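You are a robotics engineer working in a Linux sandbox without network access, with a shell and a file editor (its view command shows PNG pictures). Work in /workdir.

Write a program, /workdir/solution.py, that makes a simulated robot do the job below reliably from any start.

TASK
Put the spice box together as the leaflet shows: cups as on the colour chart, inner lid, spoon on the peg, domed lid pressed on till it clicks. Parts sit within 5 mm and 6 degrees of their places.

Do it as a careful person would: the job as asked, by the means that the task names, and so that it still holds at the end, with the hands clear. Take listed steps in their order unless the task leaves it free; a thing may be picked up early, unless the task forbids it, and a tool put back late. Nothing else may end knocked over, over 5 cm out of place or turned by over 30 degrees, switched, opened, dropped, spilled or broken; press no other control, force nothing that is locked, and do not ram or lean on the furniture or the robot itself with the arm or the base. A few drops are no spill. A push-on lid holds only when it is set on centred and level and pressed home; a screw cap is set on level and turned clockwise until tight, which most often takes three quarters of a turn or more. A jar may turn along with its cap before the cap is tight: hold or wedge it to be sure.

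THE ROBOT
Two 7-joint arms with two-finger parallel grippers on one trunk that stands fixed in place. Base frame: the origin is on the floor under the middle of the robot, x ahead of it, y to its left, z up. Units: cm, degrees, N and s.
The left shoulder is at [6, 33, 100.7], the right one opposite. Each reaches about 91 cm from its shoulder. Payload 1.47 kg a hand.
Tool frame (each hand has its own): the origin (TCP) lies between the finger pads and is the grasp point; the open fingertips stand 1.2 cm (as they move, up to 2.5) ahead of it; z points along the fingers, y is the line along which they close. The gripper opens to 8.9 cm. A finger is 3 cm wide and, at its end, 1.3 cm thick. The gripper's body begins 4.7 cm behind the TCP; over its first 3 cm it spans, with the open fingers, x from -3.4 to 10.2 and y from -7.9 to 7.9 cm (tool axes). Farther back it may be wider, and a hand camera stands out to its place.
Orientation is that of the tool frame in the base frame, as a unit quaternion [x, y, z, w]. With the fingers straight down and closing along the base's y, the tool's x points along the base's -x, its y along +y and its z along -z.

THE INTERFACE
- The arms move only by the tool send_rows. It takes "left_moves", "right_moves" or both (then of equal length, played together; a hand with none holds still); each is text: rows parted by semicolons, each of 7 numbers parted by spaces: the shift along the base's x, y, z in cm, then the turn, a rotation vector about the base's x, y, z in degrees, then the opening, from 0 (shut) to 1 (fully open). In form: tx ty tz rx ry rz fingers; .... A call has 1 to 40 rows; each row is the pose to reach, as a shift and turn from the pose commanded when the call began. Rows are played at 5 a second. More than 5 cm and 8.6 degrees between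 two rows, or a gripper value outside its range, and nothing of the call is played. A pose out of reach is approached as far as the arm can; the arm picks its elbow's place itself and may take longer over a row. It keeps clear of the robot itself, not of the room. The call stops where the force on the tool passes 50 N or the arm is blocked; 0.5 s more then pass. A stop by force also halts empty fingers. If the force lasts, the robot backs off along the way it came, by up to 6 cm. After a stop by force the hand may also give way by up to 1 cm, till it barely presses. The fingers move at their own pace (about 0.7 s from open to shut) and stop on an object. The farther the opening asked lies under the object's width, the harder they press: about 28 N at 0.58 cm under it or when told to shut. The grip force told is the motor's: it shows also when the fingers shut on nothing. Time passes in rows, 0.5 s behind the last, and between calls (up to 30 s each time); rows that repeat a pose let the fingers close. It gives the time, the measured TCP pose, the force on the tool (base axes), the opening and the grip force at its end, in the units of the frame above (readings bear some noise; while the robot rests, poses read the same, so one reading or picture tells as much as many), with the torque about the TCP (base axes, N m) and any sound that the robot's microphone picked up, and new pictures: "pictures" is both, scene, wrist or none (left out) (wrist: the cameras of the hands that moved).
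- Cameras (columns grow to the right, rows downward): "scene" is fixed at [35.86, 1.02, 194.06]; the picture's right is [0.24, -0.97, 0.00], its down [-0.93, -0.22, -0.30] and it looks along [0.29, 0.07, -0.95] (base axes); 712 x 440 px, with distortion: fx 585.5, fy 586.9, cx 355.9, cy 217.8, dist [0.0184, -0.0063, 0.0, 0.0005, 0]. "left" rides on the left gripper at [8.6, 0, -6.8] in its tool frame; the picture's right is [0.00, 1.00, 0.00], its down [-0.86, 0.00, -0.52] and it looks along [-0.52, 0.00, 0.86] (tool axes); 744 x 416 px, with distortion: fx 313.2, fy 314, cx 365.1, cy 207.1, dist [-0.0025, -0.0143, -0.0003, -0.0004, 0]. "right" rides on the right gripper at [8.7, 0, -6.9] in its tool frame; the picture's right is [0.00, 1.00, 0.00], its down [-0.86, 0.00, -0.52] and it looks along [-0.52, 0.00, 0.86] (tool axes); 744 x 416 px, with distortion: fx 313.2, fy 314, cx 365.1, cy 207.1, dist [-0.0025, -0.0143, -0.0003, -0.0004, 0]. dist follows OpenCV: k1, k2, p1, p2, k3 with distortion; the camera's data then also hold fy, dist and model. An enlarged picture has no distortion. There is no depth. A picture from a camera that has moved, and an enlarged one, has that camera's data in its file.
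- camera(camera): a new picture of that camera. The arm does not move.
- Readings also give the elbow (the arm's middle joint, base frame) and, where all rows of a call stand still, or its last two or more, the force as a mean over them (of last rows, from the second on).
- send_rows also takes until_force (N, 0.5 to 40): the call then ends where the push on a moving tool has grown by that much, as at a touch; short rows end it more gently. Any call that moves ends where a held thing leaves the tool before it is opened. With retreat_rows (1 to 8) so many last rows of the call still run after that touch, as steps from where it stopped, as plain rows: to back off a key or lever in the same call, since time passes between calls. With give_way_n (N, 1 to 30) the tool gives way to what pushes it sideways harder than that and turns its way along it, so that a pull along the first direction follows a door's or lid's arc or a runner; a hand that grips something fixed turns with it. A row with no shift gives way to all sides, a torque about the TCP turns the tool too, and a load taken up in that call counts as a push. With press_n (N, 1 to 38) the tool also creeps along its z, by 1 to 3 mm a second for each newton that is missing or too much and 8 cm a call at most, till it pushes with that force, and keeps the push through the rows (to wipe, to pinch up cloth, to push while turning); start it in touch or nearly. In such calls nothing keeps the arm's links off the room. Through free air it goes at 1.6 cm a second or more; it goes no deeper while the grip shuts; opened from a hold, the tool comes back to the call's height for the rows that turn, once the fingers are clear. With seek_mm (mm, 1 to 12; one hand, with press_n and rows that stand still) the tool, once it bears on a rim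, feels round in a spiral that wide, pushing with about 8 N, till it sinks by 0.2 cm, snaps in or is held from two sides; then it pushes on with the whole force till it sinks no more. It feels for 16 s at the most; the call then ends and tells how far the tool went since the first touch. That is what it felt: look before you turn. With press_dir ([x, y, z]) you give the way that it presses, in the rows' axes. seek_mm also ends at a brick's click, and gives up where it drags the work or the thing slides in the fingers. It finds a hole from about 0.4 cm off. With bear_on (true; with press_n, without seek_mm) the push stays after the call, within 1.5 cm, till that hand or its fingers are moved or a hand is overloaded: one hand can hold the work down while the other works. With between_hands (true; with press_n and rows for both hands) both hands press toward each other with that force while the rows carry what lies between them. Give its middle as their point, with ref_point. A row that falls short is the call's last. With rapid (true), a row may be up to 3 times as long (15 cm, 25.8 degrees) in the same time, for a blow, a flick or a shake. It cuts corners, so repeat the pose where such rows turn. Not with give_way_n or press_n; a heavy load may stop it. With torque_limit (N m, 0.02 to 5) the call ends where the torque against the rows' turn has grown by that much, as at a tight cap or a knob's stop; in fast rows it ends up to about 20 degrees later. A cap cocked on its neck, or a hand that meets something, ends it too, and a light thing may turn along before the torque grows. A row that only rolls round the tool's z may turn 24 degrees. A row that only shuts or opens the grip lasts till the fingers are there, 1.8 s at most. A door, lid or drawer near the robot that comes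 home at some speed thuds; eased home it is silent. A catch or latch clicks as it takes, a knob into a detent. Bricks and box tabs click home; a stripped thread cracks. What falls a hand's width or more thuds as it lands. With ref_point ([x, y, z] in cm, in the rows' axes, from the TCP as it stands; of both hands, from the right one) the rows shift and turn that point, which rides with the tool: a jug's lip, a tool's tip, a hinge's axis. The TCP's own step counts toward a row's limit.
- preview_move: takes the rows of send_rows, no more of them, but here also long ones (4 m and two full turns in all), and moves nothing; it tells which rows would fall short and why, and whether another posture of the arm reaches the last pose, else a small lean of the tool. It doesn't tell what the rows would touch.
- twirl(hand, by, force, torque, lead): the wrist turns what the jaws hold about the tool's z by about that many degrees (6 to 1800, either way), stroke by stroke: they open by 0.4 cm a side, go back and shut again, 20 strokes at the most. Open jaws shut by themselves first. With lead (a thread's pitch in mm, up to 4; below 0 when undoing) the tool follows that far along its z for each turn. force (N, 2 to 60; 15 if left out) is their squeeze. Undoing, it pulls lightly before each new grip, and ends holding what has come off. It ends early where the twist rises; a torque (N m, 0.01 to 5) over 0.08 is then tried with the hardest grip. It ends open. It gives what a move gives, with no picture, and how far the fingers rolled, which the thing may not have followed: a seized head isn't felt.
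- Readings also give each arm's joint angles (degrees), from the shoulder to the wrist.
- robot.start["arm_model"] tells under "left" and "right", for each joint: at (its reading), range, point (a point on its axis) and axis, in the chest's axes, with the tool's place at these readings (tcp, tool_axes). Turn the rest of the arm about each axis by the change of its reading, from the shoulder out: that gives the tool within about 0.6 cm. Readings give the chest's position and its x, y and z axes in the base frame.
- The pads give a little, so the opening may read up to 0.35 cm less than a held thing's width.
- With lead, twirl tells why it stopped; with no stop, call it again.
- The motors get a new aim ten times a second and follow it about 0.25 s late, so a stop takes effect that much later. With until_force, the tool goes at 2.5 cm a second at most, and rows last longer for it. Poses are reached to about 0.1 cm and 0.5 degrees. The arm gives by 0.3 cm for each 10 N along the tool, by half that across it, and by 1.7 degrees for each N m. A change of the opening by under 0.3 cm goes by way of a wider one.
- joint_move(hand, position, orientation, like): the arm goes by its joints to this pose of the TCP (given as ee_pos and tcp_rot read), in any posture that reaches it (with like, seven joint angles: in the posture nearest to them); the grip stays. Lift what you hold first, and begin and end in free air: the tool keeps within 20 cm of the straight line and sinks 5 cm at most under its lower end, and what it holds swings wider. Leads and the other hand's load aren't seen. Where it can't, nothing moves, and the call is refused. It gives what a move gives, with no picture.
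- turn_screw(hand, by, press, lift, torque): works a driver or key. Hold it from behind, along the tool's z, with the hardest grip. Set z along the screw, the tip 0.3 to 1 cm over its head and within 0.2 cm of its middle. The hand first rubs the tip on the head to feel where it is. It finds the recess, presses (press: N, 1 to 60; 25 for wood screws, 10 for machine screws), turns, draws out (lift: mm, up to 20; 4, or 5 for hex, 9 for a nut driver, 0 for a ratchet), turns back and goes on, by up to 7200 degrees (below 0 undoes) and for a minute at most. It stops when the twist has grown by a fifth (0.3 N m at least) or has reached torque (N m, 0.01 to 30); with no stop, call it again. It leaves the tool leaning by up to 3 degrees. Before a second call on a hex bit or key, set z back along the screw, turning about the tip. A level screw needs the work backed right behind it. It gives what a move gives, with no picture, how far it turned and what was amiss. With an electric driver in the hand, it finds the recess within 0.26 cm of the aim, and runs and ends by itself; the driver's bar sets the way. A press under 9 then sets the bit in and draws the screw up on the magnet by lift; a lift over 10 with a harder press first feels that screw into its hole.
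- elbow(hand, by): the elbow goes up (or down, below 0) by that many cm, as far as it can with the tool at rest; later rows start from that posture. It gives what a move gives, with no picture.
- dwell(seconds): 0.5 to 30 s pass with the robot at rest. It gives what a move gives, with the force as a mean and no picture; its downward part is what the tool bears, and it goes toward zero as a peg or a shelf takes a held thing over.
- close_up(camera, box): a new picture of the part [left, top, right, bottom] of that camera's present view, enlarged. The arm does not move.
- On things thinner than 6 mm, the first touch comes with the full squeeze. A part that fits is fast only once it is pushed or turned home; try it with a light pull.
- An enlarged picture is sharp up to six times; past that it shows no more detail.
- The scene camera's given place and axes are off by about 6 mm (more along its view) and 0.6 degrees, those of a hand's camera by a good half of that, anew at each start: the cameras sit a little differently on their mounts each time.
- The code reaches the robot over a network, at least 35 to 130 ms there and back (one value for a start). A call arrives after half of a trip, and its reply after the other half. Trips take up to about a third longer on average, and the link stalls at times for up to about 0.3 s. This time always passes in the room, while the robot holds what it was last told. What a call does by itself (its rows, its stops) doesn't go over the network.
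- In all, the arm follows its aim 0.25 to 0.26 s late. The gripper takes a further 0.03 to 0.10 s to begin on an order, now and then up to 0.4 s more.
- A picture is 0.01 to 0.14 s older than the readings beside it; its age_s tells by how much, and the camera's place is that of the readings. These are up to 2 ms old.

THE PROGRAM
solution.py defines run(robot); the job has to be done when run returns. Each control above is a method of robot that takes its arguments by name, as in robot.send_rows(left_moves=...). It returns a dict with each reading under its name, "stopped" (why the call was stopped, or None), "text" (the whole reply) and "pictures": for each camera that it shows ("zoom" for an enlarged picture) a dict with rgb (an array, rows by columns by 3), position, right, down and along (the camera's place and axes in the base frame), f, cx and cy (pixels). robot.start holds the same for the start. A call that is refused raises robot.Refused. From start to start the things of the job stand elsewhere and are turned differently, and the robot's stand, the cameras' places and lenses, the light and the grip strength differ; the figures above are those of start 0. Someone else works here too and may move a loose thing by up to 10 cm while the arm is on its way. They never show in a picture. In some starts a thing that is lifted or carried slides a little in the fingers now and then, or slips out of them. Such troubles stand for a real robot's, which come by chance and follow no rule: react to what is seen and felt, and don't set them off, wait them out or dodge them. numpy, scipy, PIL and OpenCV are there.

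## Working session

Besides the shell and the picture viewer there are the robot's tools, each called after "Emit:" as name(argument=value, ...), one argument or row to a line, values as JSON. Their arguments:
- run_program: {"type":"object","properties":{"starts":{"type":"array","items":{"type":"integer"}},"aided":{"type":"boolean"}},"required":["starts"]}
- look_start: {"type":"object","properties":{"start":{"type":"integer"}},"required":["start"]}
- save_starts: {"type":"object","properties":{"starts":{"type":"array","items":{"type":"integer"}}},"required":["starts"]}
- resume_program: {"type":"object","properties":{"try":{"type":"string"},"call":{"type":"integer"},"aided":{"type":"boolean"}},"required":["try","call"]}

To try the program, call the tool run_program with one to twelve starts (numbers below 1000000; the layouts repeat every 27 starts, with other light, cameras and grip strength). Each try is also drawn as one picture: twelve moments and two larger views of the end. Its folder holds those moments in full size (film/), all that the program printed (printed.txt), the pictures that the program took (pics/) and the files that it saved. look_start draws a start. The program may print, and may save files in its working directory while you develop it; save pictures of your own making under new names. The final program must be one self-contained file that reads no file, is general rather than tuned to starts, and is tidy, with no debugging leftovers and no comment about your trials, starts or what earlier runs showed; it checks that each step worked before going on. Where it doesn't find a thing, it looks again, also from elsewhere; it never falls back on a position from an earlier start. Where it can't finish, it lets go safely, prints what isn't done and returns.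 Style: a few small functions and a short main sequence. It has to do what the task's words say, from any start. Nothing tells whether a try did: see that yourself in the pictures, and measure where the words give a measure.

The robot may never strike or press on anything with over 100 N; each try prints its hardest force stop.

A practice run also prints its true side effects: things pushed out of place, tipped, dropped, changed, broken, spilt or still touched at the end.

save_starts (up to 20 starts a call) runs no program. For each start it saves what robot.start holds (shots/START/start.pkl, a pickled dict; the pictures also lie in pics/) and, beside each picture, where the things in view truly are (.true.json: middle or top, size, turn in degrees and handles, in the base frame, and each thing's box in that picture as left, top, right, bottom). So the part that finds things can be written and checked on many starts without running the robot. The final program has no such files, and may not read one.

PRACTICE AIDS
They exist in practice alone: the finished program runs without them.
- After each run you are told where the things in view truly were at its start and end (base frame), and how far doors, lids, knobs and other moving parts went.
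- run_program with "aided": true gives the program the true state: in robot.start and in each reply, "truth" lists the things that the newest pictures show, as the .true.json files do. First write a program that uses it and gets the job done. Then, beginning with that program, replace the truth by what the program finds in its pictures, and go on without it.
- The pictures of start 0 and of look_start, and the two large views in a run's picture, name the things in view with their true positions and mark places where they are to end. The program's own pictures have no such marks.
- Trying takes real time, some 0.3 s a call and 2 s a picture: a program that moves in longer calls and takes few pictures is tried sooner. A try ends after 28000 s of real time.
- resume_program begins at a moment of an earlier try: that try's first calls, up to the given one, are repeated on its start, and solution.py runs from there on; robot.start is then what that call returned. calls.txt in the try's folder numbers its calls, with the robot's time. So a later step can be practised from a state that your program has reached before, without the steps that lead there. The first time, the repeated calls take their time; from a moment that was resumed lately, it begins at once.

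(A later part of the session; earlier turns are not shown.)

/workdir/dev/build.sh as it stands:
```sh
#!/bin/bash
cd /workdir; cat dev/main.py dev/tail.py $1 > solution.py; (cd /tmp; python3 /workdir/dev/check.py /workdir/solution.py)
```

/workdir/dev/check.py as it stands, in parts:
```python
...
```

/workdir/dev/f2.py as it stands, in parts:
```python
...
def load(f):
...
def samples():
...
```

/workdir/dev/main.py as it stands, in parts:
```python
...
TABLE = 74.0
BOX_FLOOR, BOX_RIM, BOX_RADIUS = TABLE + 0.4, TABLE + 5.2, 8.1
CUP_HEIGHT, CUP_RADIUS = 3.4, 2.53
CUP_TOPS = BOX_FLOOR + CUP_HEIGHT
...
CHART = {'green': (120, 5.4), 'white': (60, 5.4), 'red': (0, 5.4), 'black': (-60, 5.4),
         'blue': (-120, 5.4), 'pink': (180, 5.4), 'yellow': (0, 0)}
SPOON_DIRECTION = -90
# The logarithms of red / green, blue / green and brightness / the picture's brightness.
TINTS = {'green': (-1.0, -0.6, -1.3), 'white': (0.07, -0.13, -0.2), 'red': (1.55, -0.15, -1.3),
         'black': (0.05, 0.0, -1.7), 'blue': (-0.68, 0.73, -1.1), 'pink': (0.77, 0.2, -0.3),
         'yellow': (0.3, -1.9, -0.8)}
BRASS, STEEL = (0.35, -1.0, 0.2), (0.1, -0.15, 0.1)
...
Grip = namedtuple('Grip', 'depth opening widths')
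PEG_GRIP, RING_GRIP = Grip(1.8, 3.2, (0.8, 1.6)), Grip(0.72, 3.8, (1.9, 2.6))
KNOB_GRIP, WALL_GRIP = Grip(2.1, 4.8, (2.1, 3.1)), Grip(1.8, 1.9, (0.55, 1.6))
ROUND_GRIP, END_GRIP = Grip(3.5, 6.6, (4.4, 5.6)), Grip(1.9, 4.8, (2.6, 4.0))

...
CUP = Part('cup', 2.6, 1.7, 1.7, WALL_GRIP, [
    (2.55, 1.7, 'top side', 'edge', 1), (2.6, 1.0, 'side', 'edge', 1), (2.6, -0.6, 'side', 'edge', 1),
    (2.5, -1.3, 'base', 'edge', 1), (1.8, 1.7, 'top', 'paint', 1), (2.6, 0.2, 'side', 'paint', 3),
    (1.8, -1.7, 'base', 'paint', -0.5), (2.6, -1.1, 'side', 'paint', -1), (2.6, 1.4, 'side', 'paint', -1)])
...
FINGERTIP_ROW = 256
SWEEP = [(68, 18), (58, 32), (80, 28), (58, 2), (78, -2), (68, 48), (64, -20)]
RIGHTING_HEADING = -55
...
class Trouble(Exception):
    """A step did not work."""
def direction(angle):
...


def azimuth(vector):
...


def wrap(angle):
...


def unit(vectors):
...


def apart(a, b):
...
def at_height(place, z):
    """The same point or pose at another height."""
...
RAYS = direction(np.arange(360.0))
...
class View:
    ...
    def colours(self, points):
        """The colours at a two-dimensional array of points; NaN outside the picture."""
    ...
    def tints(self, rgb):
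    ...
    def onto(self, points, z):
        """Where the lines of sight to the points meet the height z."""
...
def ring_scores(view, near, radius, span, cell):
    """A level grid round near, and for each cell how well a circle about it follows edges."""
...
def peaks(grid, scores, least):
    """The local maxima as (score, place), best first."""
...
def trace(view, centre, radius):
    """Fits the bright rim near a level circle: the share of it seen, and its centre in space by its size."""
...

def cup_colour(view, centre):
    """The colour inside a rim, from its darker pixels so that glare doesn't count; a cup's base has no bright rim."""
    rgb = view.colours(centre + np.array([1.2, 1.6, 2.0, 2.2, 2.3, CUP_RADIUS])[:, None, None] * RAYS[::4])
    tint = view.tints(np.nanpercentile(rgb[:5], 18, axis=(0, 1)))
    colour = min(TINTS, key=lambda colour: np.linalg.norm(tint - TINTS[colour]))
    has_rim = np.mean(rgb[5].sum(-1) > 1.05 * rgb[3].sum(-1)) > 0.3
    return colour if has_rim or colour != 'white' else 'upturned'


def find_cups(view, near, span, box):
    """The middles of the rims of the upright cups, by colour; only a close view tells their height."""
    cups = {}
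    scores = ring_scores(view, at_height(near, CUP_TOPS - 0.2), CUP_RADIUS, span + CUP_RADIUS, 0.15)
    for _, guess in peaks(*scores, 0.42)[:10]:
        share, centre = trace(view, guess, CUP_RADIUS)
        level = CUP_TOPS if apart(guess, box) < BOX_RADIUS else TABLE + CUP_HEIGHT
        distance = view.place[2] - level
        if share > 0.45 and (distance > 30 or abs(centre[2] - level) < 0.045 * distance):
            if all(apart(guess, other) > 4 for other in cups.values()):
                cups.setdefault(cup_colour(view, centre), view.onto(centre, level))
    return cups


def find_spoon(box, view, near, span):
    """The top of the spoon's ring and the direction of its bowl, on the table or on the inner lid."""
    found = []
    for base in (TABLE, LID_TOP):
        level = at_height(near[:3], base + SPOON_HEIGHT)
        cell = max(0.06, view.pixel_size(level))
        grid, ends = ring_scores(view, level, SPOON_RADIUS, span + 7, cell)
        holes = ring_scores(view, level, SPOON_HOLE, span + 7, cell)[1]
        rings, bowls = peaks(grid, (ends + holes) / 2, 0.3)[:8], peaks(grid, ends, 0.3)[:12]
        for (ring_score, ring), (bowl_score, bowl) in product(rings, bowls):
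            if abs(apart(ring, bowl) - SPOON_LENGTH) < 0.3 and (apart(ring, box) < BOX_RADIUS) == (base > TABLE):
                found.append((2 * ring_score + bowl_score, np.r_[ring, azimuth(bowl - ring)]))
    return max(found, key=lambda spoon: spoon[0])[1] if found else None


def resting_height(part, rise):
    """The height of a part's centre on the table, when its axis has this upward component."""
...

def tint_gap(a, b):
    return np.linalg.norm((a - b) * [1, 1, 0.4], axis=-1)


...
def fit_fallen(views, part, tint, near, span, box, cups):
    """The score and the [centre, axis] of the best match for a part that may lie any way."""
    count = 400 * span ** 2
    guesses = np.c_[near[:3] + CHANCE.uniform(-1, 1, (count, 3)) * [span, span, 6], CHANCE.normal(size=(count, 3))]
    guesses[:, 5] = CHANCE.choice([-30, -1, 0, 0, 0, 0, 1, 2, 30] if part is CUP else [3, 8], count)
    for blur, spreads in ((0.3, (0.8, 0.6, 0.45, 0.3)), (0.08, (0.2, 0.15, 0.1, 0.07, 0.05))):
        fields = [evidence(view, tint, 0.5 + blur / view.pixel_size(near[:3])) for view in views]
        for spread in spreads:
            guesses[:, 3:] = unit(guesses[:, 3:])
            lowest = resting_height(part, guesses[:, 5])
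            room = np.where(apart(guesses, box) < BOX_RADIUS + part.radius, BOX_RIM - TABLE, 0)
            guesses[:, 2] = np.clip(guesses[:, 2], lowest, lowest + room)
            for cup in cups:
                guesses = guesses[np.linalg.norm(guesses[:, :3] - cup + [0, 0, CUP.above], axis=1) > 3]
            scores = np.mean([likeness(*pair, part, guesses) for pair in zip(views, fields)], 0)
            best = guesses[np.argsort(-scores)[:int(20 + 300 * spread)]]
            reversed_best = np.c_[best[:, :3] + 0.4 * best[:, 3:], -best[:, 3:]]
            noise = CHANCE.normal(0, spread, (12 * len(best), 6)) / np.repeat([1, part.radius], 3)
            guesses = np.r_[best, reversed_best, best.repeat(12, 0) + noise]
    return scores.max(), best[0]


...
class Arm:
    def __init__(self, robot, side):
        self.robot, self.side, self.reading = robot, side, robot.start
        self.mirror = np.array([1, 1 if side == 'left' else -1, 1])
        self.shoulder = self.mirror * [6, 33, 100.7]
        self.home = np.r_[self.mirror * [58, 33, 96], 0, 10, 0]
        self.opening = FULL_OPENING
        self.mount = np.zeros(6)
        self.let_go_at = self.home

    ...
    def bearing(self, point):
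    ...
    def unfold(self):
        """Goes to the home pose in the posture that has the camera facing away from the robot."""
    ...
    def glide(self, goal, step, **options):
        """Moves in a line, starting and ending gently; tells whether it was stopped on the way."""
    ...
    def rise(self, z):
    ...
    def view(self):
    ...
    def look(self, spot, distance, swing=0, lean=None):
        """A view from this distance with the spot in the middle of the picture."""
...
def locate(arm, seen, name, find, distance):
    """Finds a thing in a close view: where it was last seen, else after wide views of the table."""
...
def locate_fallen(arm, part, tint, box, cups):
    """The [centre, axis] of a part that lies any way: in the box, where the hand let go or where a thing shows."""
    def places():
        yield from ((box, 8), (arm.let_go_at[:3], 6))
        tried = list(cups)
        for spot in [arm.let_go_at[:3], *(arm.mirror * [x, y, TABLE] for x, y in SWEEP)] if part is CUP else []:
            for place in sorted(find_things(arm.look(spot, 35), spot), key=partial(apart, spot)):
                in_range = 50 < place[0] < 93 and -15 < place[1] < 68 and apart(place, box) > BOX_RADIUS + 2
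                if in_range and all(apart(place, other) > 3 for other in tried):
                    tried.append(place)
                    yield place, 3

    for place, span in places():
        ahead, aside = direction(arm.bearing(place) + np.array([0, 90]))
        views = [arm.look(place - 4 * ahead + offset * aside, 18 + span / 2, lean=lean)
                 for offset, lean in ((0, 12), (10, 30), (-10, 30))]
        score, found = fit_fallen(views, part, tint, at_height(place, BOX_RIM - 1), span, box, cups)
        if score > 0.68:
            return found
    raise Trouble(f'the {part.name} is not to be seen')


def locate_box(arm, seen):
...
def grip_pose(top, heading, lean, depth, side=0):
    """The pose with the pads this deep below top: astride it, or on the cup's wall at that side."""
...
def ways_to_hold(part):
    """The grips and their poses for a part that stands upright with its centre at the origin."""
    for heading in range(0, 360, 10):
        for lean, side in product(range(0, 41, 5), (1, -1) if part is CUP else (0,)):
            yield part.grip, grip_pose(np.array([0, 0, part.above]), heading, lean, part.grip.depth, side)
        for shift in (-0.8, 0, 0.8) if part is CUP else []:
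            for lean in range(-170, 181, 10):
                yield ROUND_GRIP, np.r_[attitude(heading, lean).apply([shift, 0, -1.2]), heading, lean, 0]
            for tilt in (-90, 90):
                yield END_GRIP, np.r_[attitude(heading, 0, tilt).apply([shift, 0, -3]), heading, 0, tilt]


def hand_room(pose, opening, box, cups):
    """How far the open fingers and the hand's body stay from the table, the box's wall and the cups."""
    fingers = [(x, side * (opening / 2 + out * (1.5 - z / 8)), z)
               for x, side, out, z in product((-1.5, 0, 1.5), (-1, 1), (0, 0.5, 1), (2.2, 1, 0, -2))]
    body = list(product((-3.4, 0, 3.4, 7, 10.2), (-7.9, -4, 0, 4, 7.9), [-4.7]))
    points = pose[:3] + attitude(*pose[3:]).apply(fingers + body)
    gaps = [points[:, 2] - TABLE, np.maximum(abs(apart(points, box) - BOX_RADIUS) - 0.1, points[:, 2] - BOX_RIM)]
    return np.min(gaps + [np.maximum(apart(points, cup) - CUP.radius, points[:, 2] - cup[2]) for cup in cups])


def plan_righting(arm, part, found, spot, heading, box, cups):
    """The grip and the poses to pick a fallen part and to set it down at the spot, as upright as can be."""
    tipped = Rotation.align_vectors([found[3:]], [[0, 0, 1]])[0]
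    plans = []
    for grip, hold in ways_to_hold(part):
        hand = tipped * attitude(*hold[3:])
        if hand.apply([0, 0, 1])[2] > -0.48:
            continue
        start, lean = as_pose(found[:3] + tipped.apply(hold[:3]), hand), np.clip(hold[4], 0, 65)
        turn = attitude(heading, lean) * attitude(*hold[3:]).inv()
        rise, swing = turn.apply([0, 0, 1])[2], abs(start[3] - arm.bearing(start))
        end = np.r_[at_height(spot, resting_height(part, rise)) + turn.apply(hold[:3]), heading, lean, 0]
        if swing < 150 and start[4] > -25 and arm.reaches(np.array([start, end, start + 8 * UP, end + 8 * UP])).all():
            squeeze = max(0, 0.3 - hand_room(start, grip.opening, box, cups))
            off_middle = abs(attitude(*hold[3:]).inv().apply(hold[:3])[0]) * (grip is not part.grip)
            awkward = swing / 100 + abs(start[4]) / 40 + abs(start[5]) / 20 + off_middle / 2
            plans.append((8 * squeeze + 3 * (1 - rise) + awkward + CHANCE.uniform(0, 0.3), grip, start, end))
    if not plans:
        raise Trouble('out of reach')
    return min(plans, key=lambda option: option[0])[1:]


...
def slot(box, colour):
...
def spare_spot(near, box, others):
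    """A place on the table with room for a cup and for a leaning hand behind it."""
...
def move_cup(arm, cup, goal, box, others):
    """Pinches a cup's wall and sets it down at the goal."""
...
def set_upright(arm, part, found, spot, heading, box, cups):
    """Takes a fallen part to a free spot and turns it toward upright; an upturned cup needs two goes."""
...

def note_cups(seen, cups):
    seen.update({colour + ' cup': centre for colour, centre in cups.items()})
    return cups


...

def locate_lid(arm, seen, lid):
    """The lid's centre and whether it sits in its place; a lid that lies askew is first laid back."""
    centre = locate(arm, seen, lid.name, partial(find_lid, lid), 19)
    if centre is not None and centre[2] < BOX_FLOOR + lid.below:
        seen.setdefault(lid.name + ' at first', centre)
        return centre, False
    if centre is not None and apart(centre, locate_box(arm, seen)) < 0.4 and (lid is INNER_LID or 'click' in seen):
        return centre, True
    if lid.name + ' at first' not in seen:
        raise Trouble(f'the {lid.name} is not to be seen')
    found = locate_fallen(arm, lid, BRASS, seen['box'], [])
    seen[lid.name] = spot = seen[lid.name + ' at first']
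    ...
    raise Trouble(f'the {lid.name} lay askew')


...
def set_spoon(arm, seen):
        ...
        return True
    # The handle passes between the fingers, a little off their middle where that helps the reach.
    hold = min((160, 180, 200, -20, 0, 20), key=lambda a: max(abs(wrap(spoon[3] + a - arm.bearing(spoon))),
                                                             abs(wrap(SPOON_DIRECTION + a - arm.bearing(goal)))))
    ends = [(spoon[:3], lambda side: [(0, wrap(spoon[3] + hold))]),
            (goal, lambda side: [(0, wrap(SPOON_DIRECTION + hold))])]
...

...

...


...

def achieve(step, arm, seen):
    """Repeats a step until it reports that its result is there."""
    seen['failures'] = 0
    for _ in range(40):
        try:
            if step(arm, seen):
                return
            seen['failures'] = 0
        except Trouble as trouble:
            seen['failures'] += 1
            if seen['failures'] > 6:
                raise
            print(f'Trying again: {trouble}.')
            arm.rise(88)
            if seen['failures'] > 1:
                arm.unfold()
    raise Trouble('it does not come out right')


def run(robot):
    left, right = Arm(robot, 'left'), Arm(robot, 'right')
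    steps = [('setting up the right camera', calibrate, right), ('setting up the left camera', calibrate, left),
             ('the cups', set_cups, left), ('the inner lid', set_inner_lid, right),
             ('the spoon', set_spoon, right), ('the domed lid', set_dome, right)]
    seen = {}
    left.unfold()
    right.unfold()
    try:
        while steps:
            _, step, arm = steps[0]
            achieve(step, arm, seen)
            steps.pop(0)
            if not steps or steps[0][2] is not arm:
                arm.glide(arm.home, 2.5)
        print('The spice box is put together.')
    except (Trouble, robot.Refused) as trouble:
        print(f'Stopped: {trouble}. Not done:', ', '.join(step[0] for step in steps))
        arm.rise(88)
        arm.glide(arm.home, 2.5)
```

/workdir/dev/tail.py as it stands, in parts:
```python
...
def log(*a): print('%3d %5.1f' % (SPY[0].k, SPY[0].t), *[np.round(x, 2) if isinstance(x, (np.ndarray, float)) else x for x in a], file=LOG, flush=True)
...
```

```bash
cd /workdir && python3 - <<'E'
s=open('dev/main.py').read()
def rep(a,b):
    global s
    assert s.count(a)==1,(s.count(a),a)
    s=s.replace(a,b)
rep("""TINTS = {'green': (-1.0, -0.6, -1.3), 'white': (0.07, -0.13, -0.2), 'red': (1.55, -0.15, -1.3),
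         'black': (0.05, 0.0, -1.7), 'blue': (-0.68, 0.73, -1.1), 'pink': (0.77, 0.2, -0.3),
         'yellow': (0.3, -1.9, -0.8)}""","""TINTS = {'green': (-1.0, -0.6, -1.3), 'white': (0.06, -0.13, -0.2), 'red': (1.45, -0.16, -1.3),
         'black': (0.05, -0.04, -1.7), 'blue': (-0.62, 0.68, -1.1), 'pink': (0.77, 0.18, -0.35),
         'yellow': (0.28, -1.9, -0.8)}""")
rep("Grip(3.5, 6.6, (4.4, 5.6)), Grip(1.9, 4.8, (2.6, 4.0))","Grip(3.5, 6.4, (4.4, 5.6)), Grip(1.9, 4.4, (2.6, 4.0))")
rep("(68, 48), (64, -20)]","(68, 48)]")
a=s.index("def cup_colour"); b=s.index("def find_spoon")
s=s[:a]+'''def cup_colour(view, centre):
    """The misfit and the name of the colour inside a rim, from its darker pixels so that glare counts less."""
    rgb = view.colours(centre + np.array([1.2, 1.6, 2.0, 2.2, 2.3, CUP_RADIUS])[:, None, None] * RAYS[::4])
    tint = view.tints(np.nanpercentile(rgb[:5], 18, axis=(0, 1)))
    misfit, colour = min((np.linalg.norm((tint - TINTS[colour]) * [strict, strict, 0.7]), colour)
                         for colour in TINTS for strict in [4 if colour in ('white', 'black') else 1])
    # A cup's steel base looks white too, but has no bright rim.
    has_rim = np.mean(rgb[5].sum(-1) > 1.05 * rgb[3].sum(-1)) > 0.25
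    return misfit, colour if has_rim or colour != 'white' else 'upturned'


def find_cups(view, near, span, box):
    """The middles of the rims of the upright cups, by colour; only a close view tells their height."""
    found = []
    scores = ring_scores(view, at_height(near, CUP_TOPS - 0.2), CUP_RADIUS, span + CUP_RADIUS, 0.15)
    for score, guess in peaks(*scores, 0.42)[:10]:
        share, centre = trace(view, guess, CUP_RADIUS)
        level = CUP_TOPS if apart(guess, box) < BOX_RADIUS else TABLE + CUP_HEIGHT
        distance = view.place[2] - level
        if score + share > 1 and (distance > 30 or abs(centre[2] - level) < 0.045 * distance):
            if all(apart(guess, other) > 4 for _, other in found):
                found.append((cup_colour(view, centre), view.onto(centre, level)))
    return {colour: rim for (_, colour), rim in sorted(found, key=lambda cup: cup[0], reverse=True)}


'''+s[b:]
rep('''def tint_gap(a, b):''','''def room(points, box, cups):
    """How far the points are from the box's wall and from the cups that have their rims there."""
    gaps = [np.maximum(abs(apart(points, box) - BOX_RADIUS) - 0.1, points[:, 2] - BOX_RIM)]
    return np.min(gaps + [np.maximum(apart(points, cup) - CUP.radius, points[:, 2] - cup[2]) for cup in cups], 0)


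def settle(part, guesses, box, cups):
    """Rests each guess [centre, axis] on what is under it; leaves out cups that overlap things or just stand."""
    guesses[:, 3:] = unit(guesses[:, 3:])
    lowest = resting_height(part, guesses[:, 5])
    propped = (apart(guesses, box) < BOX_RADIUS) | (room(guesses[:, :3] * [1, 1, 0], box, cups) < part.radius)
    guesses[:, 2] = np.clip(guesses[:, 2], lowest, lowest + propped * (BOX_RIM - TABLE))
    stands = (guesses[:, 5] > 0.5) & (guesses[:, 2] < TABLE + 3)
    return guesses[~stands & (room(guesses, box, cups) > 1.2)] if part is CUP else guesses


def tint_gap(a, b):''')
rep('''            guesses[:, 3:] = unit(guesses[:, 3:])
            lowest = resting_height(part, guesses[:, 5])
            room = np.where(apart(guesses, box) < BOX_RADIUS + part.radius, BOX_RIM - TABLE, 0)
            guesses[:, 2] = np.clip(guesses[:, 2], lowest, lowest + room)
            for cup in cups:
                guesses = guesses[np.linalg.norm(guesses[:, :3] - cup + [0, 0, CUP.above], axis=1) > 3]
''','''            guesses = settle(part, guesses, box, cups)
''')
rep("self.mirror * [58, 33, 96]","self.mirror * [58, 45, 96]")
rep('''any way: in the box, where the hand let go or where a thing shows."""''','''any way: where the hand let go, in the box or where a thing shows."""''')
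rep("yield from ((box, 8), (arm.let_go_at[:3], 6))","yield from ((arm.let_go_at[:3], 6), (box, 7))")
rep("if score > 0.68:","if score > 0.75:")
rep("for shift in (-0.8, 0, 0.8) if","for shift in (-1.6, -0.8, 0, 0.8, 1.6) if")
rep("apply([shift, 0, -3]), heading, 0, tilt]","apply([shift, 0, -3.3]), heading, 0, tilt]")
rep("(-1, 1), (0, 0.5, 1), (2.2, 1, 0, -2))]","(-1, 1), np.linspace(0, 1, 6), (2.2, 1, 0, -2))]")
rep('''    gaps = [points[:, 2] - TABLE, np.maximum(abs(apart(points, box) - BOX_RADIUS) - 0.1, points[:, 2] - BOX_RIM)]
    return np.min(gaps + [np.maximum(apart(points, cup) - CUP.radius, points[:, 2] - cup[2]) for cup in cups])
''','''    return min(points[:, 2].min() - TABLE, room(points, box, cups).min())
''')
rep("plans.append((8 * squeeze","plans.append((25 * squeeze")
a=s.index("def note_cups"); b=s.index("def locate_lid")
s=s[:a]+'''def set_cup(arm, seen, colour, inside):
    """Brings one cup a step nearer to its place; true if it stands there."""
    def find(view, near, span):
        cups = find_cups(view, near, span, box)
        seen.update(cups)
        return cups.get(colour)

    def others():
        return [seen[other] for other in CHART if other != colour and other in seen]

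    box, goal = seen['box'], slot(seen['box'], colour)
    cup = locate(arm, seen, colour, find, 17)
    seen.update({other: rim for other, rim in inside.items() if other != colour})
    if cup is None:
        found = locate_fallen(arm, CUP, TINTS[colour], box, others())
        seen[colour] = spare_spot(found, box, others())
        set_upright(arm, CUP, found, seen[colour], RIGHTING_HEADING, box, others())
        return False
    if apart(cup, goal) < 0.3:
        return True
    in_the_way = [other for other, rim in inside.items()
                  if other in CHART and other != colour and apart(rim, goal) < 4.6 < 4.2 + apart(rim, slot(box, other))]
    if in_the_way:
        colour, cup = in_the_way[0], inside[in_the_way[0]]
        goal = at_height(spare_spot(cup, box, others()), TABLE + CUP_HEIGHT)
    move_cup(arm, cup, goal, box, others())
    seen[colour] = goal
    return False


def set_cups(arm, seen):
    """Works on the next cup that is not in its place, the one last handled first; true once all are."""
    box = locate_box(arm, seen)
    inside = find_cups(arm.view(), box, 6.5, box)
    seen.update(inside)
    astray = [colour for colour in CHART if colour not in inside or apart(inside[colour], slot(box, colour)) > 0.4]
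    for colour in sorted(astray, key=lambda colour: colour != seen.get('last cup')):
        seen['last cup'] = colour
        if not set_cup(arm, seen, colour, inside):
            return False
    return True


'''+s[b:]
rep('''    in_the_way = [other for other, rim in inside.items()
                  if other in CHART and other != colour and apart(rim, goal) < 4.6 < 4.2 + apart(rim, slot(box, other))]
    if in_the_way:
        colour, cup = in_the_way[0], inside[in_the_way[0]]
        goal = at_height(spare_spot(cup, box, others()), TABLE + CUP_HEIGHT)
''','''    in_the_way = [other for other in CHART if other != colour and other in inside and apart(inside[other], goal) < 4.6]
    if in_the_way:
        colour, cup = in_the_way[0], inside[in_the_way[0]]
        goal = at_height(spare_spot(cup, box, others()), TABLE + CUP_HEIGHT)
''')
rep('''    # The handle passes between the fingers, a little off their middle where that helps the reach.
    hold = min((160, 180, 200, -20, 0, 20), key=lambda a: max(abs(wrap(spoon[3] + a - arm.bearing(spoon))),
                                                             abs(wrap(SPOON_DIRECTION + a - arm.bearing(goal)))))
''','''
    def awkward(hold):
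        swings = spoon[3] + hold - arm.bearing(spoon), SPOON_DIRECTION + hold - arm.bearing(goal)
        pose = grip_pose(spoon[:3], spoon[3] + hold, 0, RING_GRIP.depth)
        return abs(wrap(np.array(swings))).max() + 60 * (hand_room(pose, RING_GRIP.opening, box, []) < 0.15)

    # The handle passes between the fingers, a little off their middle where that helps reach or room.
    hold = min((160, 180, 200, -20, 0, 20), key=awkward)
''')
a=s.index("def achieve"); 
s=s[:a]+'''def achieve(step, arm, seen):
    """Repeats a step until it reports that its result is there."""
    failures = 0
    for _ in range(40):
        try:
            if step(arm, seen):
                return
            failures = 0
        except Trouble as trouble:
            failures += 1
            if failures > 6:
                raise
            print(f'Trying again: {trouble}.')
            arm.rise(88)
            if failures > 1:
                arm.unfold()
    raise Trouble('it does not come out right')


def run(robot):
    left, right = Arm(robot, 'left'), Arm(robot, 'right')
    steps = [('setting up the right camera', calibrate, right), ('setting up the left camera', calibrate, left),
             ('the cups', set_cups, left), ('the inner lid', set_inner_lid, right),
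             ('the spoon', set_spoon, right), ('the domed lid', set_dome, right)]
    seen, arm = {}, right
    try:
        left.unfold()
        right.unfold()
        while steps:
            _, step, arm = steps[0]
            achieve(step, arm, seen)
            steps.pop(0)
            if not steps or steps[0][2] is not arm:
                arm.glide(arm.home, 2.5)
        print('The spice box is put together.')
    except (Trouble, robot.Refused) as trouble:
        print(f'Stopped: {trouble}. Not done:', ', '.join(step[0] for step in steps))
        arm.rise(88)
        arm.glide(arm.home, 2.5)
'''
open('dev/main.py','w').write(s)
E
cat > dev/g6.py <<'E'
import sys,warnings,re; sys.path.insert(0,'dev'); warnings.simplefilter('ignore')
from f2 import *
import multiprocessing as mp
J=[]
for lf in sorted(glob.glob('runs/027_*/log.txt')):
    for l in open(lf):
        m=re.match(r'\s*(\d+)\s+\S+ fallen (\w+) near \[\s*(\S+)\s+(\S+?)\s*\] (\d+) score (\S+)',l)
        if m and m[2] in CHART: J.append((lf[:-8],int(m[1]),m[2],float(m[3]),float(m[4]),int(m[5]),float(m[6])))
def job(a):
    d,k,col,x,y,span,old=a; T={}; vs=[]
    for f in sorted(glob.glob(d+'/p*set_cups*.pkl')):
        n=int(f.split('/p')[-1][:3])
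        if k-30<n<=k:
            v,t=load(f); T.update(t)
            if n>=k-4: vs.append(v)
    box=np.array(T['round']['centre']); cups=[np.array(T[c]['centre'])+[0,0,1.7] for c in CHART if c in T and c!=col]
    s,g=fit_fallen(vs,CUP,TINTS[col],np.array([x,y,78.2]),min(span,7),box,cups); t=T[col]
    return '%s %3d %s span %d old %.2f new %.2f err %s tilt %d az %d true %d dist %.1f'%(d[-3:],k,col,span,old,s,g[:3]-t['centre'],np.degrees(np.arccos(g[5])),azimuth(g[3:]),t['tilt'],apart(np.array([x,y]),np.array(t['centre'])))
if __name__=='__main__':
    cv2.setNumThreads(1)
    with mp.Pool(2) as p:
        for r in p.map(job,[j for j in J if not(j[0][-3:] in('251','254') and j[1]>295 or j[0][-3:]=='254' and j[1]>150)]): print(r)
E
time python3 dev/g6.py; time python3 dev/f5.py 0.002
```

```text
250  80 white span 8 old 0.47 new 0.44 err [  4.78 -26.28   1.35] tilt 67 az 51 true 0 dist 26.4
250  86 white span 6 old 0.70 new 0.52 err [  1.87 -25.74   1.34] tilt 73 az 11 true 0 dist 22.9
250 145 white span 8 old 0.46 new 0.48 err [ -1.03 -10.69   1.83] tilt 97 az 3 true 90 dist 11.4
250 151 white span 6 old 0.51 new 0.90 err [-0.05  0.05  0.02] tilt 89 az -79 true 90 dist 4.0
250 159 white span 3 old 1.01 new 1.10 err [0.01 0.05 0.01] tilt 90 az -79 true 90 dist 0.1
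250 259 black span 8 old 1.68 new 1.70 err [-0.24  0.02 -0.1 ] tilt 6 az -2 true 0 dist 3.9
250 359 pink span 8 old 0.54 new 0.56 err [  1.17 -15.35  -0.08] tilt 173 az -115 true 0 dist 16.1
250 365 pink span 6 old 1.05 new 1.83 err [-0.   -0.03 -0.07] tilt 3 az 65 true 0 dist 1.1
251 102 white span 8 old 0.67 new 0.61 err [ -1.16 -11.53   1.53] tilt 94 az 1 true 90 dist 11.4
251 108 white span 6 old 0.66 new 0.99 err [-0.09  0.07  0.04] tilt 88 az -74 true 90 dist 2.6
251 116 white span 3 old 0.77 new 1.20 err [-0.    0.08  0.02] tilt 89 az -76 true 90 dist 0.8
251 153 white span 8 old 0.64 new 0.60 err [ -0.26 -11.2    1.32] tilt 93 az 0 true 90 dist 11.7
251 159 white span 6 old 1.19 new 1.21 err [-0.05 -0.01  0.01] tilt 89 az -76 true 90 dist 2.6
251 234 white span 8 old 0.58 new 0.47 err [-18.96 -19.47   1.05] tilt 84 az 0 true 180 dist 22.0
251 240 white span 6 old -0.03 new 0.57 err [-11.28   3.58   2.9 ] tilt 167 az 73 true 180 dist 9.5
251 248 white span 3 old 1.21 new 1.18 err [-0.01  0.11  0.23] tilt 174 az -23 true 180 dist 0.1
251 287 white span 8 old 0.60 new 0.53 err [-19.38 -18.66   2.42] tilt 98 az 2 true 180 dist 22.0
251 293 white span 6 old 1.19 new 1.16 err [-0.05  0.08  0.19] tilt 175 az -22 true 180 dist 2.2
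252 100 white span 8 old 1.01 new 1.01 err [ 0.07 -0.14  0.45] tilt 158 az 76 true 22 dist 5.7
252 175 red span 8 old 1.31 new 1.31 err [ 0.17  0.17 -0.16] tilt 35 az -113 true 33 dist 5.1
253 119 red span 8 old 0.49 new 0.49 err [  3.15 -19.82   3.41] tilt 166 az 47 true 0 dist 24.0
253 125 red span 6 old 0.39 new 0.36 err [  3.17 -19.57   3.33] tilt 167 az 28 true 0 dist 21.5
253 133 red span 3 old -0.00 new -0.01 err [  7.25 -43.43   0.78] tilt 160 az -157 true 0 dist 42.0
253 141 red span 3 old 1.79 new 1.06 err [-0.11  0.01  0.25] tilt 174 az 60 true 0 dist 0.0
254 115 red span 8 old 1.03 new 1.05 err [-0.13 -0.09  0.19] tilt 89 az -72 true 90 dist 4.8
254 148 red span 8 old 1.03 new 1.06 err [-0.16 -0.12 -0.12] tilt 89 az -72 true 90 dist 4.8
255 159 white span 8 old 0.54 new 0.45 err [ -3.41 -11.18   2.25] tilt 88 az 8 true 0 dist 11.0
255 165 white span 6 old 0.93 new 1.02 err [ 0.   -0.12  0.75] tilt 178 az 43 true 0 dist 2.4
0.002 scores [0.41 0.54 0.94 0.97 1.21] err [0.16 0.28 0.45 1.02] neg [0.24 0.26 0.31 0.5  0.56] bad [('244black', np.float64(0.41), np.float64(1.0), 11)]
real	0m59.468s
user	1m40.035s
sys	0m2.919s

real	1m12.472s
user	1m51.819s
sys	0m16.817s
```

```bash
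cd /workdir && python3 dev/f3.py 2>&1 | awk '{print}' | sort -t'|' -k2 | head -8
```

```text
245 red    tilt  90 z 77.0 box | 0.04 [-1.06 -2.57  4.25] tilt 120 az   81 2s
243 red    tilt  90 z 76.9 box | 0.33 [ 3.31 -3.8   2.24] tilt 171 az  -18 4s
244 black  tilt  90 z 76.9 box | 0.43 [-0.68  0.82  0.46] tilt  96 az  -21 3s
244 pink   tilt  90 z 76.9 box | 0.53 [0.43 0.07 0.19] tilt 101 az  158 3s
245 pink   tilt  90 z 77.0 box | 0.94 [ 0.   -0.14 -0.07] tilt  90 az   62 2s
240 yellow tilt  90 z 77.0 box | 0.97 [ 0.14 -0.12  0.01] tilt  92 az -107 4s
241 black  tilt  90 z 76.9 box | 0.99 [ 0.17 -0.04  0.15] tilt  94 az -169 3s
243 white  tilt  90 z 76.5     | 0.99 [-0.17 -0.    0.12] tilt  89 az  127 5s
```

```bash
cd /workdir && cat > dev/g7.py <<'E'
import sys,warnings,re; sys.path.insert(0,'dev'); warnings.simplefilter('ignore')
from f2 import *
for run,col,T,vs,ws in samples():
    if run+col in('244black','244pink'):
        print(run,col,T['round']['centre'],{k:(T[k]['centre'],T[k]['tilt']) for k in CHART if k in T and apart(np.array(T[k]['centre']),np.array(T['round']['centre']))<9})
# grips for a cup lying in the box
class R: start={}
arm=Arm(R,'left'); box=np.array([69.5,4.55,79.2]); rng=np.random.default_rng(1)
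f=np.r_[66.4,0.78,76.95,direction(-72)]; cups=[slot(box,c) for c in ('green','white')]
g,s,e=plan_righting(arm,CUP,f,np.array([66,45,74.]),-55,box,cups); print(g,s,e,hand_room(s,g.opening,box,cups))
rooms=[]
while len(rooms)<40:
    n=rng.integers(0,5); cups=[slot(box,c) for c in list(CHART)[:n]]
    a=direction(rng.uniform(0,360)); c=at_height(box,77)+rng.uniform(2,6)*direction(rng.uniform(0,360))
    pts=np.array([c+h*a+r*np.cross(a,[0,0,1]) for h in(-1.5,0,1.7) for r in(-2.6,0,2.6)]); m=room(pts,box,cups).min()
    if apart(pts,box).max()>8 or m<0 or m>0.4: continue
    g,s,e=plan_righting(arm,CUP,np.r_[c,a],np.array([66,45,74.]),-55,box,cups); rooms.append(hand_room(s,g.opening,box,cups)); print(n,g.opening,round(rooms[-1],2),s[3:].round(),e[3:].round())
print(np.sort(rooms))
E
python3 dev/g7.py
```

```text
244 black [66.7, 5.4, 76.6] {'black': ([70.0, 3.2, 76.9], 90), 'blue': ([60.3, 5.0, 81.1], 5), 'pink': ([63.7, 4.5, 76.9], 90), 'yellow': ([73.1, 3.6, 81.1], 6)}
244 pink [66.7, 5.4, 76.6] {'black': ([70.0, 3.2, 76.9], 90), 'blue': ([60.3, 5.0, 81.1], 5), 'pink': ([63.7, 4.5, 76.9], 90), 'yellow': ([73.1, 3.6, 81.1], 6)}
Grip(depth=1.9, opening=4.4, widths=(2.6, 4.0)) [67.81  1.24 80.3  18.    2.    0.  ] [ 66.92  43.69  79.9  -55.     0.     0.  ] 0.5683826677332015
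2 6.4 0.3 [-18.  40.  28.] [-55.  65.   0.]
4 4.4 0.3 [45.  5. -0.] [-55.   0.   0.]
4 4.4 0.19 [-45.  -5.   0.] [-55.   0.   0.]
2 4.4 0.51 [40. -0.  0.] [-55.   0.   0.]
2 6.4 0.59 [-29.  50.  21.] [-55.   0.   0.]
4 4.4 0.71 [-70.   0.  -0.] [-55.   0.   0.]
1 4.4 0.67 [-103.    7.   -0.] [-55.   0.   0.]
1 4.4 0.54 [14. 14. -0.] [-55.   0.   0.]
3 6.4 0.45 [-42.   0.   2.] [-55.  65.   0.]
4 4.4 0.09 [-27.  -3.   0.] [-55.   0.   0.]
1 4.4 0.3 [-6.  4. -0.] [-55.   0.   0.]
2 4.4 0.42 [38. 12.  0.] [-55.   0.   0.]
0 4.4 0.75 [-53.  -7.  -0.] [-55.   0.   0.]
4 4.4 0.29 [32.  8.  0.] [-55.   0.   0.]
0 6.4 0.34 [-103.   50.   27.] [-55.   0.   0.]
0 6.4 0.21 [103.  10. -23.] [-55.  65.   0.]
4 4.4 0.41 [18. -2. -0.] [-55.   0.   0.]
1 4.4 0.54 [-84.  14.   0.] [-55.   0.   0.]
1 6.4 0.29 [-83.  -0.  -7.] [-55.  65.   0.]
0 6.4 0.41 [-50.  10.   0.] [-55.   0.   0.]
4 4.4 0.36 [28.  2. -0.] [-55.   0.   0.]
3 4.4 1.17 [-73.   7.   0.] [-55.   0.   0.]
0 4.4 0.81 [44. 14.  0.] [-55.   0.   0.]
4 4.4 0.3 [ 5.  5. -0.] [-55.   0.   0.]
0 6.4 -0.06 [-29.  60.   1.] [-55.   0.   0.]
2 4.4 0.85 [-71.  11.   0.] [-55.   0.   0.]
3 4.4 0.65 [43.  7.  0.] [-55.   0.   0.]
2 4.4 0.34 [-41.  21.   0.] [-55.   0.   0.]
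4 4.4 0.45 [-104.    6.   -0.] [-55.   0.   0.]
2 6.4 0.47 [-139.  -10.   -1.] [-55.  65.   0.]
1 6.4 0.32 [-118.   -0.   -2.] [-55.  65.   0.]
1 4.4 0.46 [42.  2. -0.] [-55.   0.   0.]
2 6.4 0.3 [-35.  20.  -5.] [-55.   0.   0.]
0 4.4 0.59 [-10.  10.  -0.] [-55.   0.   0.]
0 4.4 0.56 [-31.   1.   0.] [-55.   0.   0.]
0 4.4 0.55 [52. -8. -0.] [-55.   0.   0.]
0 4.4 0.31 [45.  5.  0.] [-55.   0.   0.]
1 4.4 0.37 [-77.  -3.   0.] [-55.   0.   0.]
4 4.4 0.52 [-81.   9.  -0.] [-55.   0.   0.]
1 4.4 0.31 [-33.  13.   0.] [-55.   0.   0.]
[-0.06  0.09  0.19  0.21  0.29  0.29  0.3   0.3   0.3   0.3   0.3   0.31  0.31  0.32  0.34  0.34  0.36  0.37  0.41  0.41  0.42  0.45  0.45  0.46  0.47  0.51  0.52  0.54  0.54  0.55  0.56  0.59  0.59
  0.65  0.67  0.71  0.75  0.81  0.85  1.17]
```

```bash
cd /workdir && python3 - <<'E'
s=open('dev/main.py').read()
def rep(a,b):
    global s
    assert s.count(a)==1,(s.count(a),a)
    s=s.replace(a,b)
rep('''        seen[colour] = spare_spot(found, box, others())
        set_upright(arm, CUP, found, seen[colour], RIGHTING_HEADING, box, others())
        return False
''','''        stands = find(arm.look(found, 17, swing=-20), found[:3], 3) is not None
        if not stands:
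            seen[colour] = spare_spot(found, box, others())
            set_upright(arm, CUP, found, seen[colour], RIGHTING_HEADING, box, others())
        return False
''')
open('dev/main.py','w').write(s)
E
dev/build.sh dev/sab.py; awk 'length>120{print FILENAME": "FNR": "length}' dev/main.py
```

```text
dev/main.py: 705: 121
```

Emit:
run_program(
  starts=[256,257,258,259,260,261],
  aided=true,
)

```text
start 256: the program ran to its end; ended at 309 s after 194 calls; force stops 0; side effects: none; picture: runs/028_start256/film.png
truly, at the start (base frame, cm): round spice box middle [65.0, 2.9, 76.6], turned -97.0 degrees; yellow spice cup middle [67.2, 17.6, 75.7], turned -68.0 degrees; red spice cup middle [68.8, 29.6, 75.7], turned -67.0 degrees; white spice cup middle [57.8, 30.2, 75.7], turned -81.0 degrees; green spice cup middle [55.6, 19.1, 75.7], turned -115.0 degrees; pink spice cup middle [71.4, 41.8, 75.7], turned -73.0 degrees; blue spice cup middle [59.9, 42.3, 75.7], turned -85.0 degrees; black spice cup middle [83.2, 17.2, 75.7], turned -122.0 degrees; brass inner lid middle [80.9, -17.0, 75.1], turned -83.0 degrees; spice spoon middle [52.7, -13.0, 74.5], turned -90.0 degrees; domed lid middle [61.3, -28.3, 76.6], turned -88.0 degrees
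truly, at the end (base frame, cm): round spice box middle [64.9, 3.1, 76.6], turned -97.0 degrees; yellow spice cup middle [67.2, 17.6, 75.7], turned -68.0 degrees; red spice cup middle [69.4, 3.3, 76.1], turned -92.0 degrees; white spice cup middle [67.2, 8.0, 76.1], turned -100.0 degrees; green spice cup middle [62.1, 7.7, 76.1], turned -122.0 degrees; pink spice cup middle [71.4, 41.8, 75.7], turned -73.0 degrees; blue spice cup middle [59.9, 42.3, 75.7], turned -85.0 degrees; black spice cup middle [69.1, 3.4, 79.6], turned -149.0 degrees; brass inner lid middle [80.9, -17.0, 75.1], turned -83.0 degrees; spice spoon middle [52.7, -13.0, 74.5], turned -90.0 degrees; domed lid middle [61.3, -28.3, 76.6], turned -88.0 degrees
Trying again: the grip missed.
Trying again: the part slipped out.
Trying again: something is in the way of the fingers.
Trying again: something is in the way of the fingers.
Trying again: something is in the way of the fingers.
Trying again: something is in the way of the fingers.
Trying again: something is in the way of the fingers.
Stopped: something is in the way of the fingers. Not done: the cups, the inner lid, the spoon, the domed lid

start 257: the program ran to its end; ended at 315 s after 197 calls; force stops 0; side effects: none; picture: runs/028_start257/film.png
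truly, at the start (base frame, cm): round spice box middle [69.3, 3.8, 76.6], turned -95.0 degrees; yellow spice cup middle [69.0, 18.2, 75.7], turned -99.0 degrees; red spice cup middle [67.6, 29.6, 75.7], turned -67.0 degrees; white spice cup middle [54.8, 29.7, 75.7], turned -60.0 degrees; green spice cup middle [56.7, 19.4, 75.7], turned -83.0 degrees; pink spice cup middle [68.3, 38.4, 75.7], turned -95.0 degrees; blue spice cup middle [60.0, 42.6, 75.7], turned -119.0 degrees; black spice cup middle [87.1, 15.5, 75.7], turned -109.0 degrees; brass inner lid middle [81.6, -20.4, 75.1], turned -106.0 degrees; spice spoon middle [57.1, -12.1, 74.5], turned -62.0 degrees; domed lid middle [60.4, -28.6, 76.6], turned -91.0 degrees
truly, at the end (base frame, cm): round spice box middle [69.3, 3.8, 76.6], turned -95.0 degrees; yellow spice cup middle [68.9, 18.3, 75.7], turned -99.0 degrees; red spice cup middle [74.0, 17.2, 76.9], turned -77.0 degrees; white spice cup middle [72.1, 8.3, 76.1], turned -79.0 degrees; green spice cup middle [66.6, 8.3, 76.1], turned -90.0 degrees; pink spice cup middle [68.3, 38.4, 75.7], turned -95.0 degrees; blue spice cup middle [60.0, 42.6, 75.7], turned -119.0 degrees; black spice cup middle [87.1, 15.5, 75.7], turned -109.0 degrees; brass inner lid middle [81.6, -20.4, 75.1], turned -106.0 degrees; spice spoon middle [57.1, -12.1, 74.5], turned -62.0 degrees; domed lid middle [60.4, -28.6, 76.6], turned -91.0 degrees
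Trying again: the part slipped out.
Trying again: something is in the way of the fingers.
Trying again: something is in the way of the fingers.
Trying again: something is in the way of the fingers.
Trying again: something is in the way of the fingers.
Trying again: something is in the way of the fingers.
Trying again: something is in the way of the fingers.
Stopped: something is in the way of the fingers. Not done: the cups, the inner lid, the spoon, the domed lid

start 258: the program ran to its end; ended at 789 s after 441 calls; force stops 0; side effects: none; picture: runs/028_start258/film.png
truly, at the start (base frame, cm): round spice box middle [71.7, 6.0, 76.6], turned -83.0 degrees; yellow spice cup middle [66.6, 20.3, 75.7], turned -101.0 degrees; red spice cup middle [68.3, 30.5, 75.7], turned -108.0 degrees; white spice cup middle [56.5, 30.3, 75.7], turned -99.0 degrees; green spice cup middle [57.7, 12.7, 75.7], turned -109.0 degrees; pink spice cup middle [70.3, 41.8, 75.7], turned -111.0 degrees; blue spice cup middle [56.0, 42.2, 75.7], turned -101.0 degrees; black spice cup middle [84.2, 24.5, 75.7], turned -106.0 degrees; brass inner lid middle [79.7, -19.6, 75.1], turned -99.0 degrees; spice spoon middle [56.3, -5.3, 74.5], turned -97.0 degrees; domed lid middle [61.5, -29.5, 76.6], turned -89.0 degrees
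truly, at the end (base frame, cm): round spice box middle [71.7, 5.9, 76.6], turned -83.0 degrees; yellow spice cup middle [71.5, 6.0, 76.1], turned -103.0 degrees; red spice cup middle [77.0, 5.7, 76.1], turned -134.0 degrees; white spice cup middle [74.3, 10.5, 76.1], turned -116.0 degrees; green spice cup middle [68.9, 10.5, 76.1], turned -152.0 degrees; pink spice cup middle [66.4, 5.8, 76.1], turned 146.0 degrees; blue spice cup middle [69.0, 1.2, 76.1], turned -133.0 degrees; black spice cup middle [74.3, 1.2, 76.1], turned -67.0 degrees; brass inner lid middle [71.5, 5.9, 78.9], turned -46.0 degrees; spice spoon middle [62.8, 1.2, 74.4], turned -62.0 degrees; domed lid middle [61.5, -29.5, 76.6], turned -89.0 degrees
Trying again: the part slipped out.
Trying again: the part slipped out.
Trying again: the part slipped out.
Trying again: the part slipped out.
Trying again: the inner lid lay askew.
Trying again: the part slipped out.
Trying again: something is in the way of the fingers.
Trying again: something is in the way of the fingers.
Trying again: something is in the way of the fingers.
Trying again: something is in the way of the fingers.
Trying again: something is in the way of the fingers.
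Stopped: something is in the way of the fingers. Not done: the spoon, the domed lid

start 259: the program ran to its end; ended at 880 s after 501 calls; force stops 0; side effects: none; picture: runs/028_start259/film.png
truly, at the start (base frame, cm): round spice box middle [71.1, 3.6, 76.6], turned -67.0 degrees; yellow spice cup middle [67.0, 21.1, 75.7], turned -85.0 degrees; red spice cup middle [66.7, 29.3, 75.7], turned -86.0 degrees; white spice cup middle [56.0, 30.0, 75.7], turned -102.0 degrees; green spice cup middle [55.7, 11.8, 75.7], turned -82.0 degrees; pink spice cup middle [69.8, 38.8, 75.7], turned -118.0 degrees; blue spice cup middle [61.0, 41.9, 75.7], turned -108.0 degrees; black spice cup middle [81.3, 25.5, 75.7], turned -102.0 degrees; brass inner lid middle [79.4, -21.7, 75.1], turned -94.0 degrees; spice spoon middle [57.4, -3.2, 74.5], turned -92.0 degrees; domed lid middle [60.5, -30.0, 76.6], turned -92.0 degrees
truly, at the end (base frame, cm): round spice box middle [71.7, 3.7, 76.6], turned -66.0 degrees; yellow spice cup middle [71.7, 4.0, 76.1], turned -56.0 degrees; red spice cup middle [77.1, 3.7, 76.1], turned -122.0 degrees; white spice cup middle [74.3, 8.4, 76.1], turned -122.0 degrees; green spice cup middle [69.0, 8.4, 76.1], turned -150.0 degrees; pink spice cup middle [66.3, 3.7, 76.1], turned 155.0 degrees; blue spice cup middle [69.2, -1.1, 76.1], turned -124.0 degrees; black spice cup middle [74.4, -0.8, 76.1], turned 39.0 degrees; brass inner lid middle [71.7, 3.7, 78.9], turned -79.0 degrees; spice spoon middle [65.8, -3.1, 74.5], turned 141.0 degrees; domed lid middle [60.5, -30.0, 76.6], turned -92.0 degrees
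Trying again: the part slipped out.
Trying again: the part slipped out.
Trying again: the part slipped out.
Trying again: something is in the way of the fingers.
Trying again: the part slipped out.
Trying again: the inner lid lay askew.
Trying again: the part slipped out.
Trying again: out of reach.
Trying again: out of reach.
Trying again: out of reach.
Trying again: out of reach.
Trying again: out of reach.
Stopped: out of reach. Not done: the spoon, the domed lid

start 260: the program ran to its end; ended at 965 s after 502 calls; force stops 0; side effects: none; picture: runs/028_start260/film.png
truly, at the start (base frame, cm): round spice box middle [67.9, 6.5, 76.6], turned -84.0 degrees; yellow spice cup middle [68.3, 22.4, 75.7], turned -83.0 degrees; red spice cup middle [66.2, 30.6, 75.7], turned -85.0 degrees; white spice cup middle [58.0, 29.3, 75.7], turned -123.0 degrees; green spice cup middle [59.0, 20.9, 75.7], turned -87.0 degrees; pink spice cup middle [74.2, 40.5, 75.7], turned -88.0 degrees; blue spice cup middle [54.8, 41.0, 75.7], turned -67.0 degrees; black spice cup middle [80.6, 26.8, 75.7], turned -87.0 degrees; brass inner lid middle [79.5, -16.8, 75.1], turned -93.0 degrees; spice spoon middle [60.4, -15.5, 74.5], turned -111.0 degrees; domed lid middle [59.8, -30.6, 76.6], turned -89.0 degrees
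truly, at the end (base frame, cm): round spice box middle [68.1, 6.1, 76.6], turned -83.0 degrees; yellow spice cup middle [68.2, 6.3, 76.1], turned -92.0 degrees; red spice cup middle [73.5, 6.1, 76.1], turned 133.0 degrees; white spice cup middle [70.7, 10.8, 76.1], turned -138.0 degrees; green spice cup middle [65.3, 10.7, 76.1], turned -84.0 degrees; pink spice cup middle [62.8, 6.0, 76.1], turned 169.0 degrees; blue spice cup middle [65.5, 1.4, 76.1], turned -95.0 degrees; black spice cup middle [70.8, 1.4, 76.1], turned -40.0 degrees; brass inner lid middle [68.0, 6.2, 78.9], turned -82.0 degrees; spice spoon middle [64.8, -1.8, 77.7], turned -34.0 degrees; domed lid middle [59.8, -30.6, 76.6], turned -89.0 degrees
Trying again: the part slipped out.
Trying again: the part slipped out.
Trying again: the part does not go in.
Trying again: the grip missed.
Trying again: the part slipped out.
Trying again: the part slipped out.
Trying again: the arm fell short.
Trying again: the arm fell short.
Trying again: the arm fell short.
Trying again: the arm fell short.
Trying again: the arm fell short.
Stopped: the arm fell short. Not done: the spoon, the domed lid

start 261: the program ran to its end; ended at 826 s after 477 calls; force stops 0; side effects: none; picture: runs/028_start261/film.png
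truly, at the start (base frame, cm): round spice box middle [70.9, 6.7, 76.6], turned -93.0 degrees; yellow spice cup middle [69.8, 20.4, 75.7], turned -100.0 degrees; red spice cup middle [66.9, 29.4, 75.7], turned -87.0 degrees; white spice cup middle [55.7, 29.8, 75.7], turned -92.0 degrees; green spice cup middle [57.2, 22.3, 75.7], turned -107.0 degrees; pink spice cup middle [70.1, 40.0, 75.7], turned -118.0 degrees; blue spice cup middle [61.5, 39.6, 75.7], turned -116.0 degrees; black spice cup middle [76.4, 30.7, 75.7], turned -100.0 degrees; brass inner lid middle [78.0, -14.7, 75.1], turned -97.0 degrees; spice spoon middle [58.0, -4.9, 74.5], turned -107.0 degrees; domed lid middle [63.9, -34.1, 76.6], turned -89.0 degrees
truly, at the end (base frame, cm): round spice box middle [70.9, 6.6, 76.6], turned -93.0 degrees; yellow spice cup middle [70.8, 6.8, 76.1], turned -113.0 degrees; red spice cup middle [76.2, 6.6, 76.1], turned -54.0 degrees; white spice cup middle [73.3, 11.4, 76.1], turned -118.0 degrees; green spice cup middle [68.1, 11.2, 76.1], turned -112.0 degrees; pink spice cup middle [65.5, 6.6, 76.1], turned 105.0 degrees; blue spice cup middle [68.1, 2.0, 76.1], turned -151.0 degrees; black spice cup middle [73.4, 1.9, 76.1], turned -64.0 degrees; brass inner lid middle [70.9, 6.7, 78.9], turned -11.0 degrees; spice spoon middle [66.1, -2.4, 74.5], turned 172.0 degrees; domed lid middle [63.9, -34.1, 76.6], turned -89.0 degrees
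Trying again: the part slipped out.
Trying again: the part slipped out.
Trying again: something is in the way of the fingers.
Trying again: the part slipped out.
Trying again: the part slipped out.
Trying again: the part slipped out.
Trying again: the inner lid lay askew.
Trying again: the part slipped out.
Trying again: something is in the way of the fingers.
Trying again: something is in the way of the fingers.
Trying again: something is in the way of the fingers.
Trying again: something is in the way of the fingers.
Trying again: something is in the way of the fingers.
Stopped: something is in the way of the fingers. Not done: the spoon, the domed lid
```

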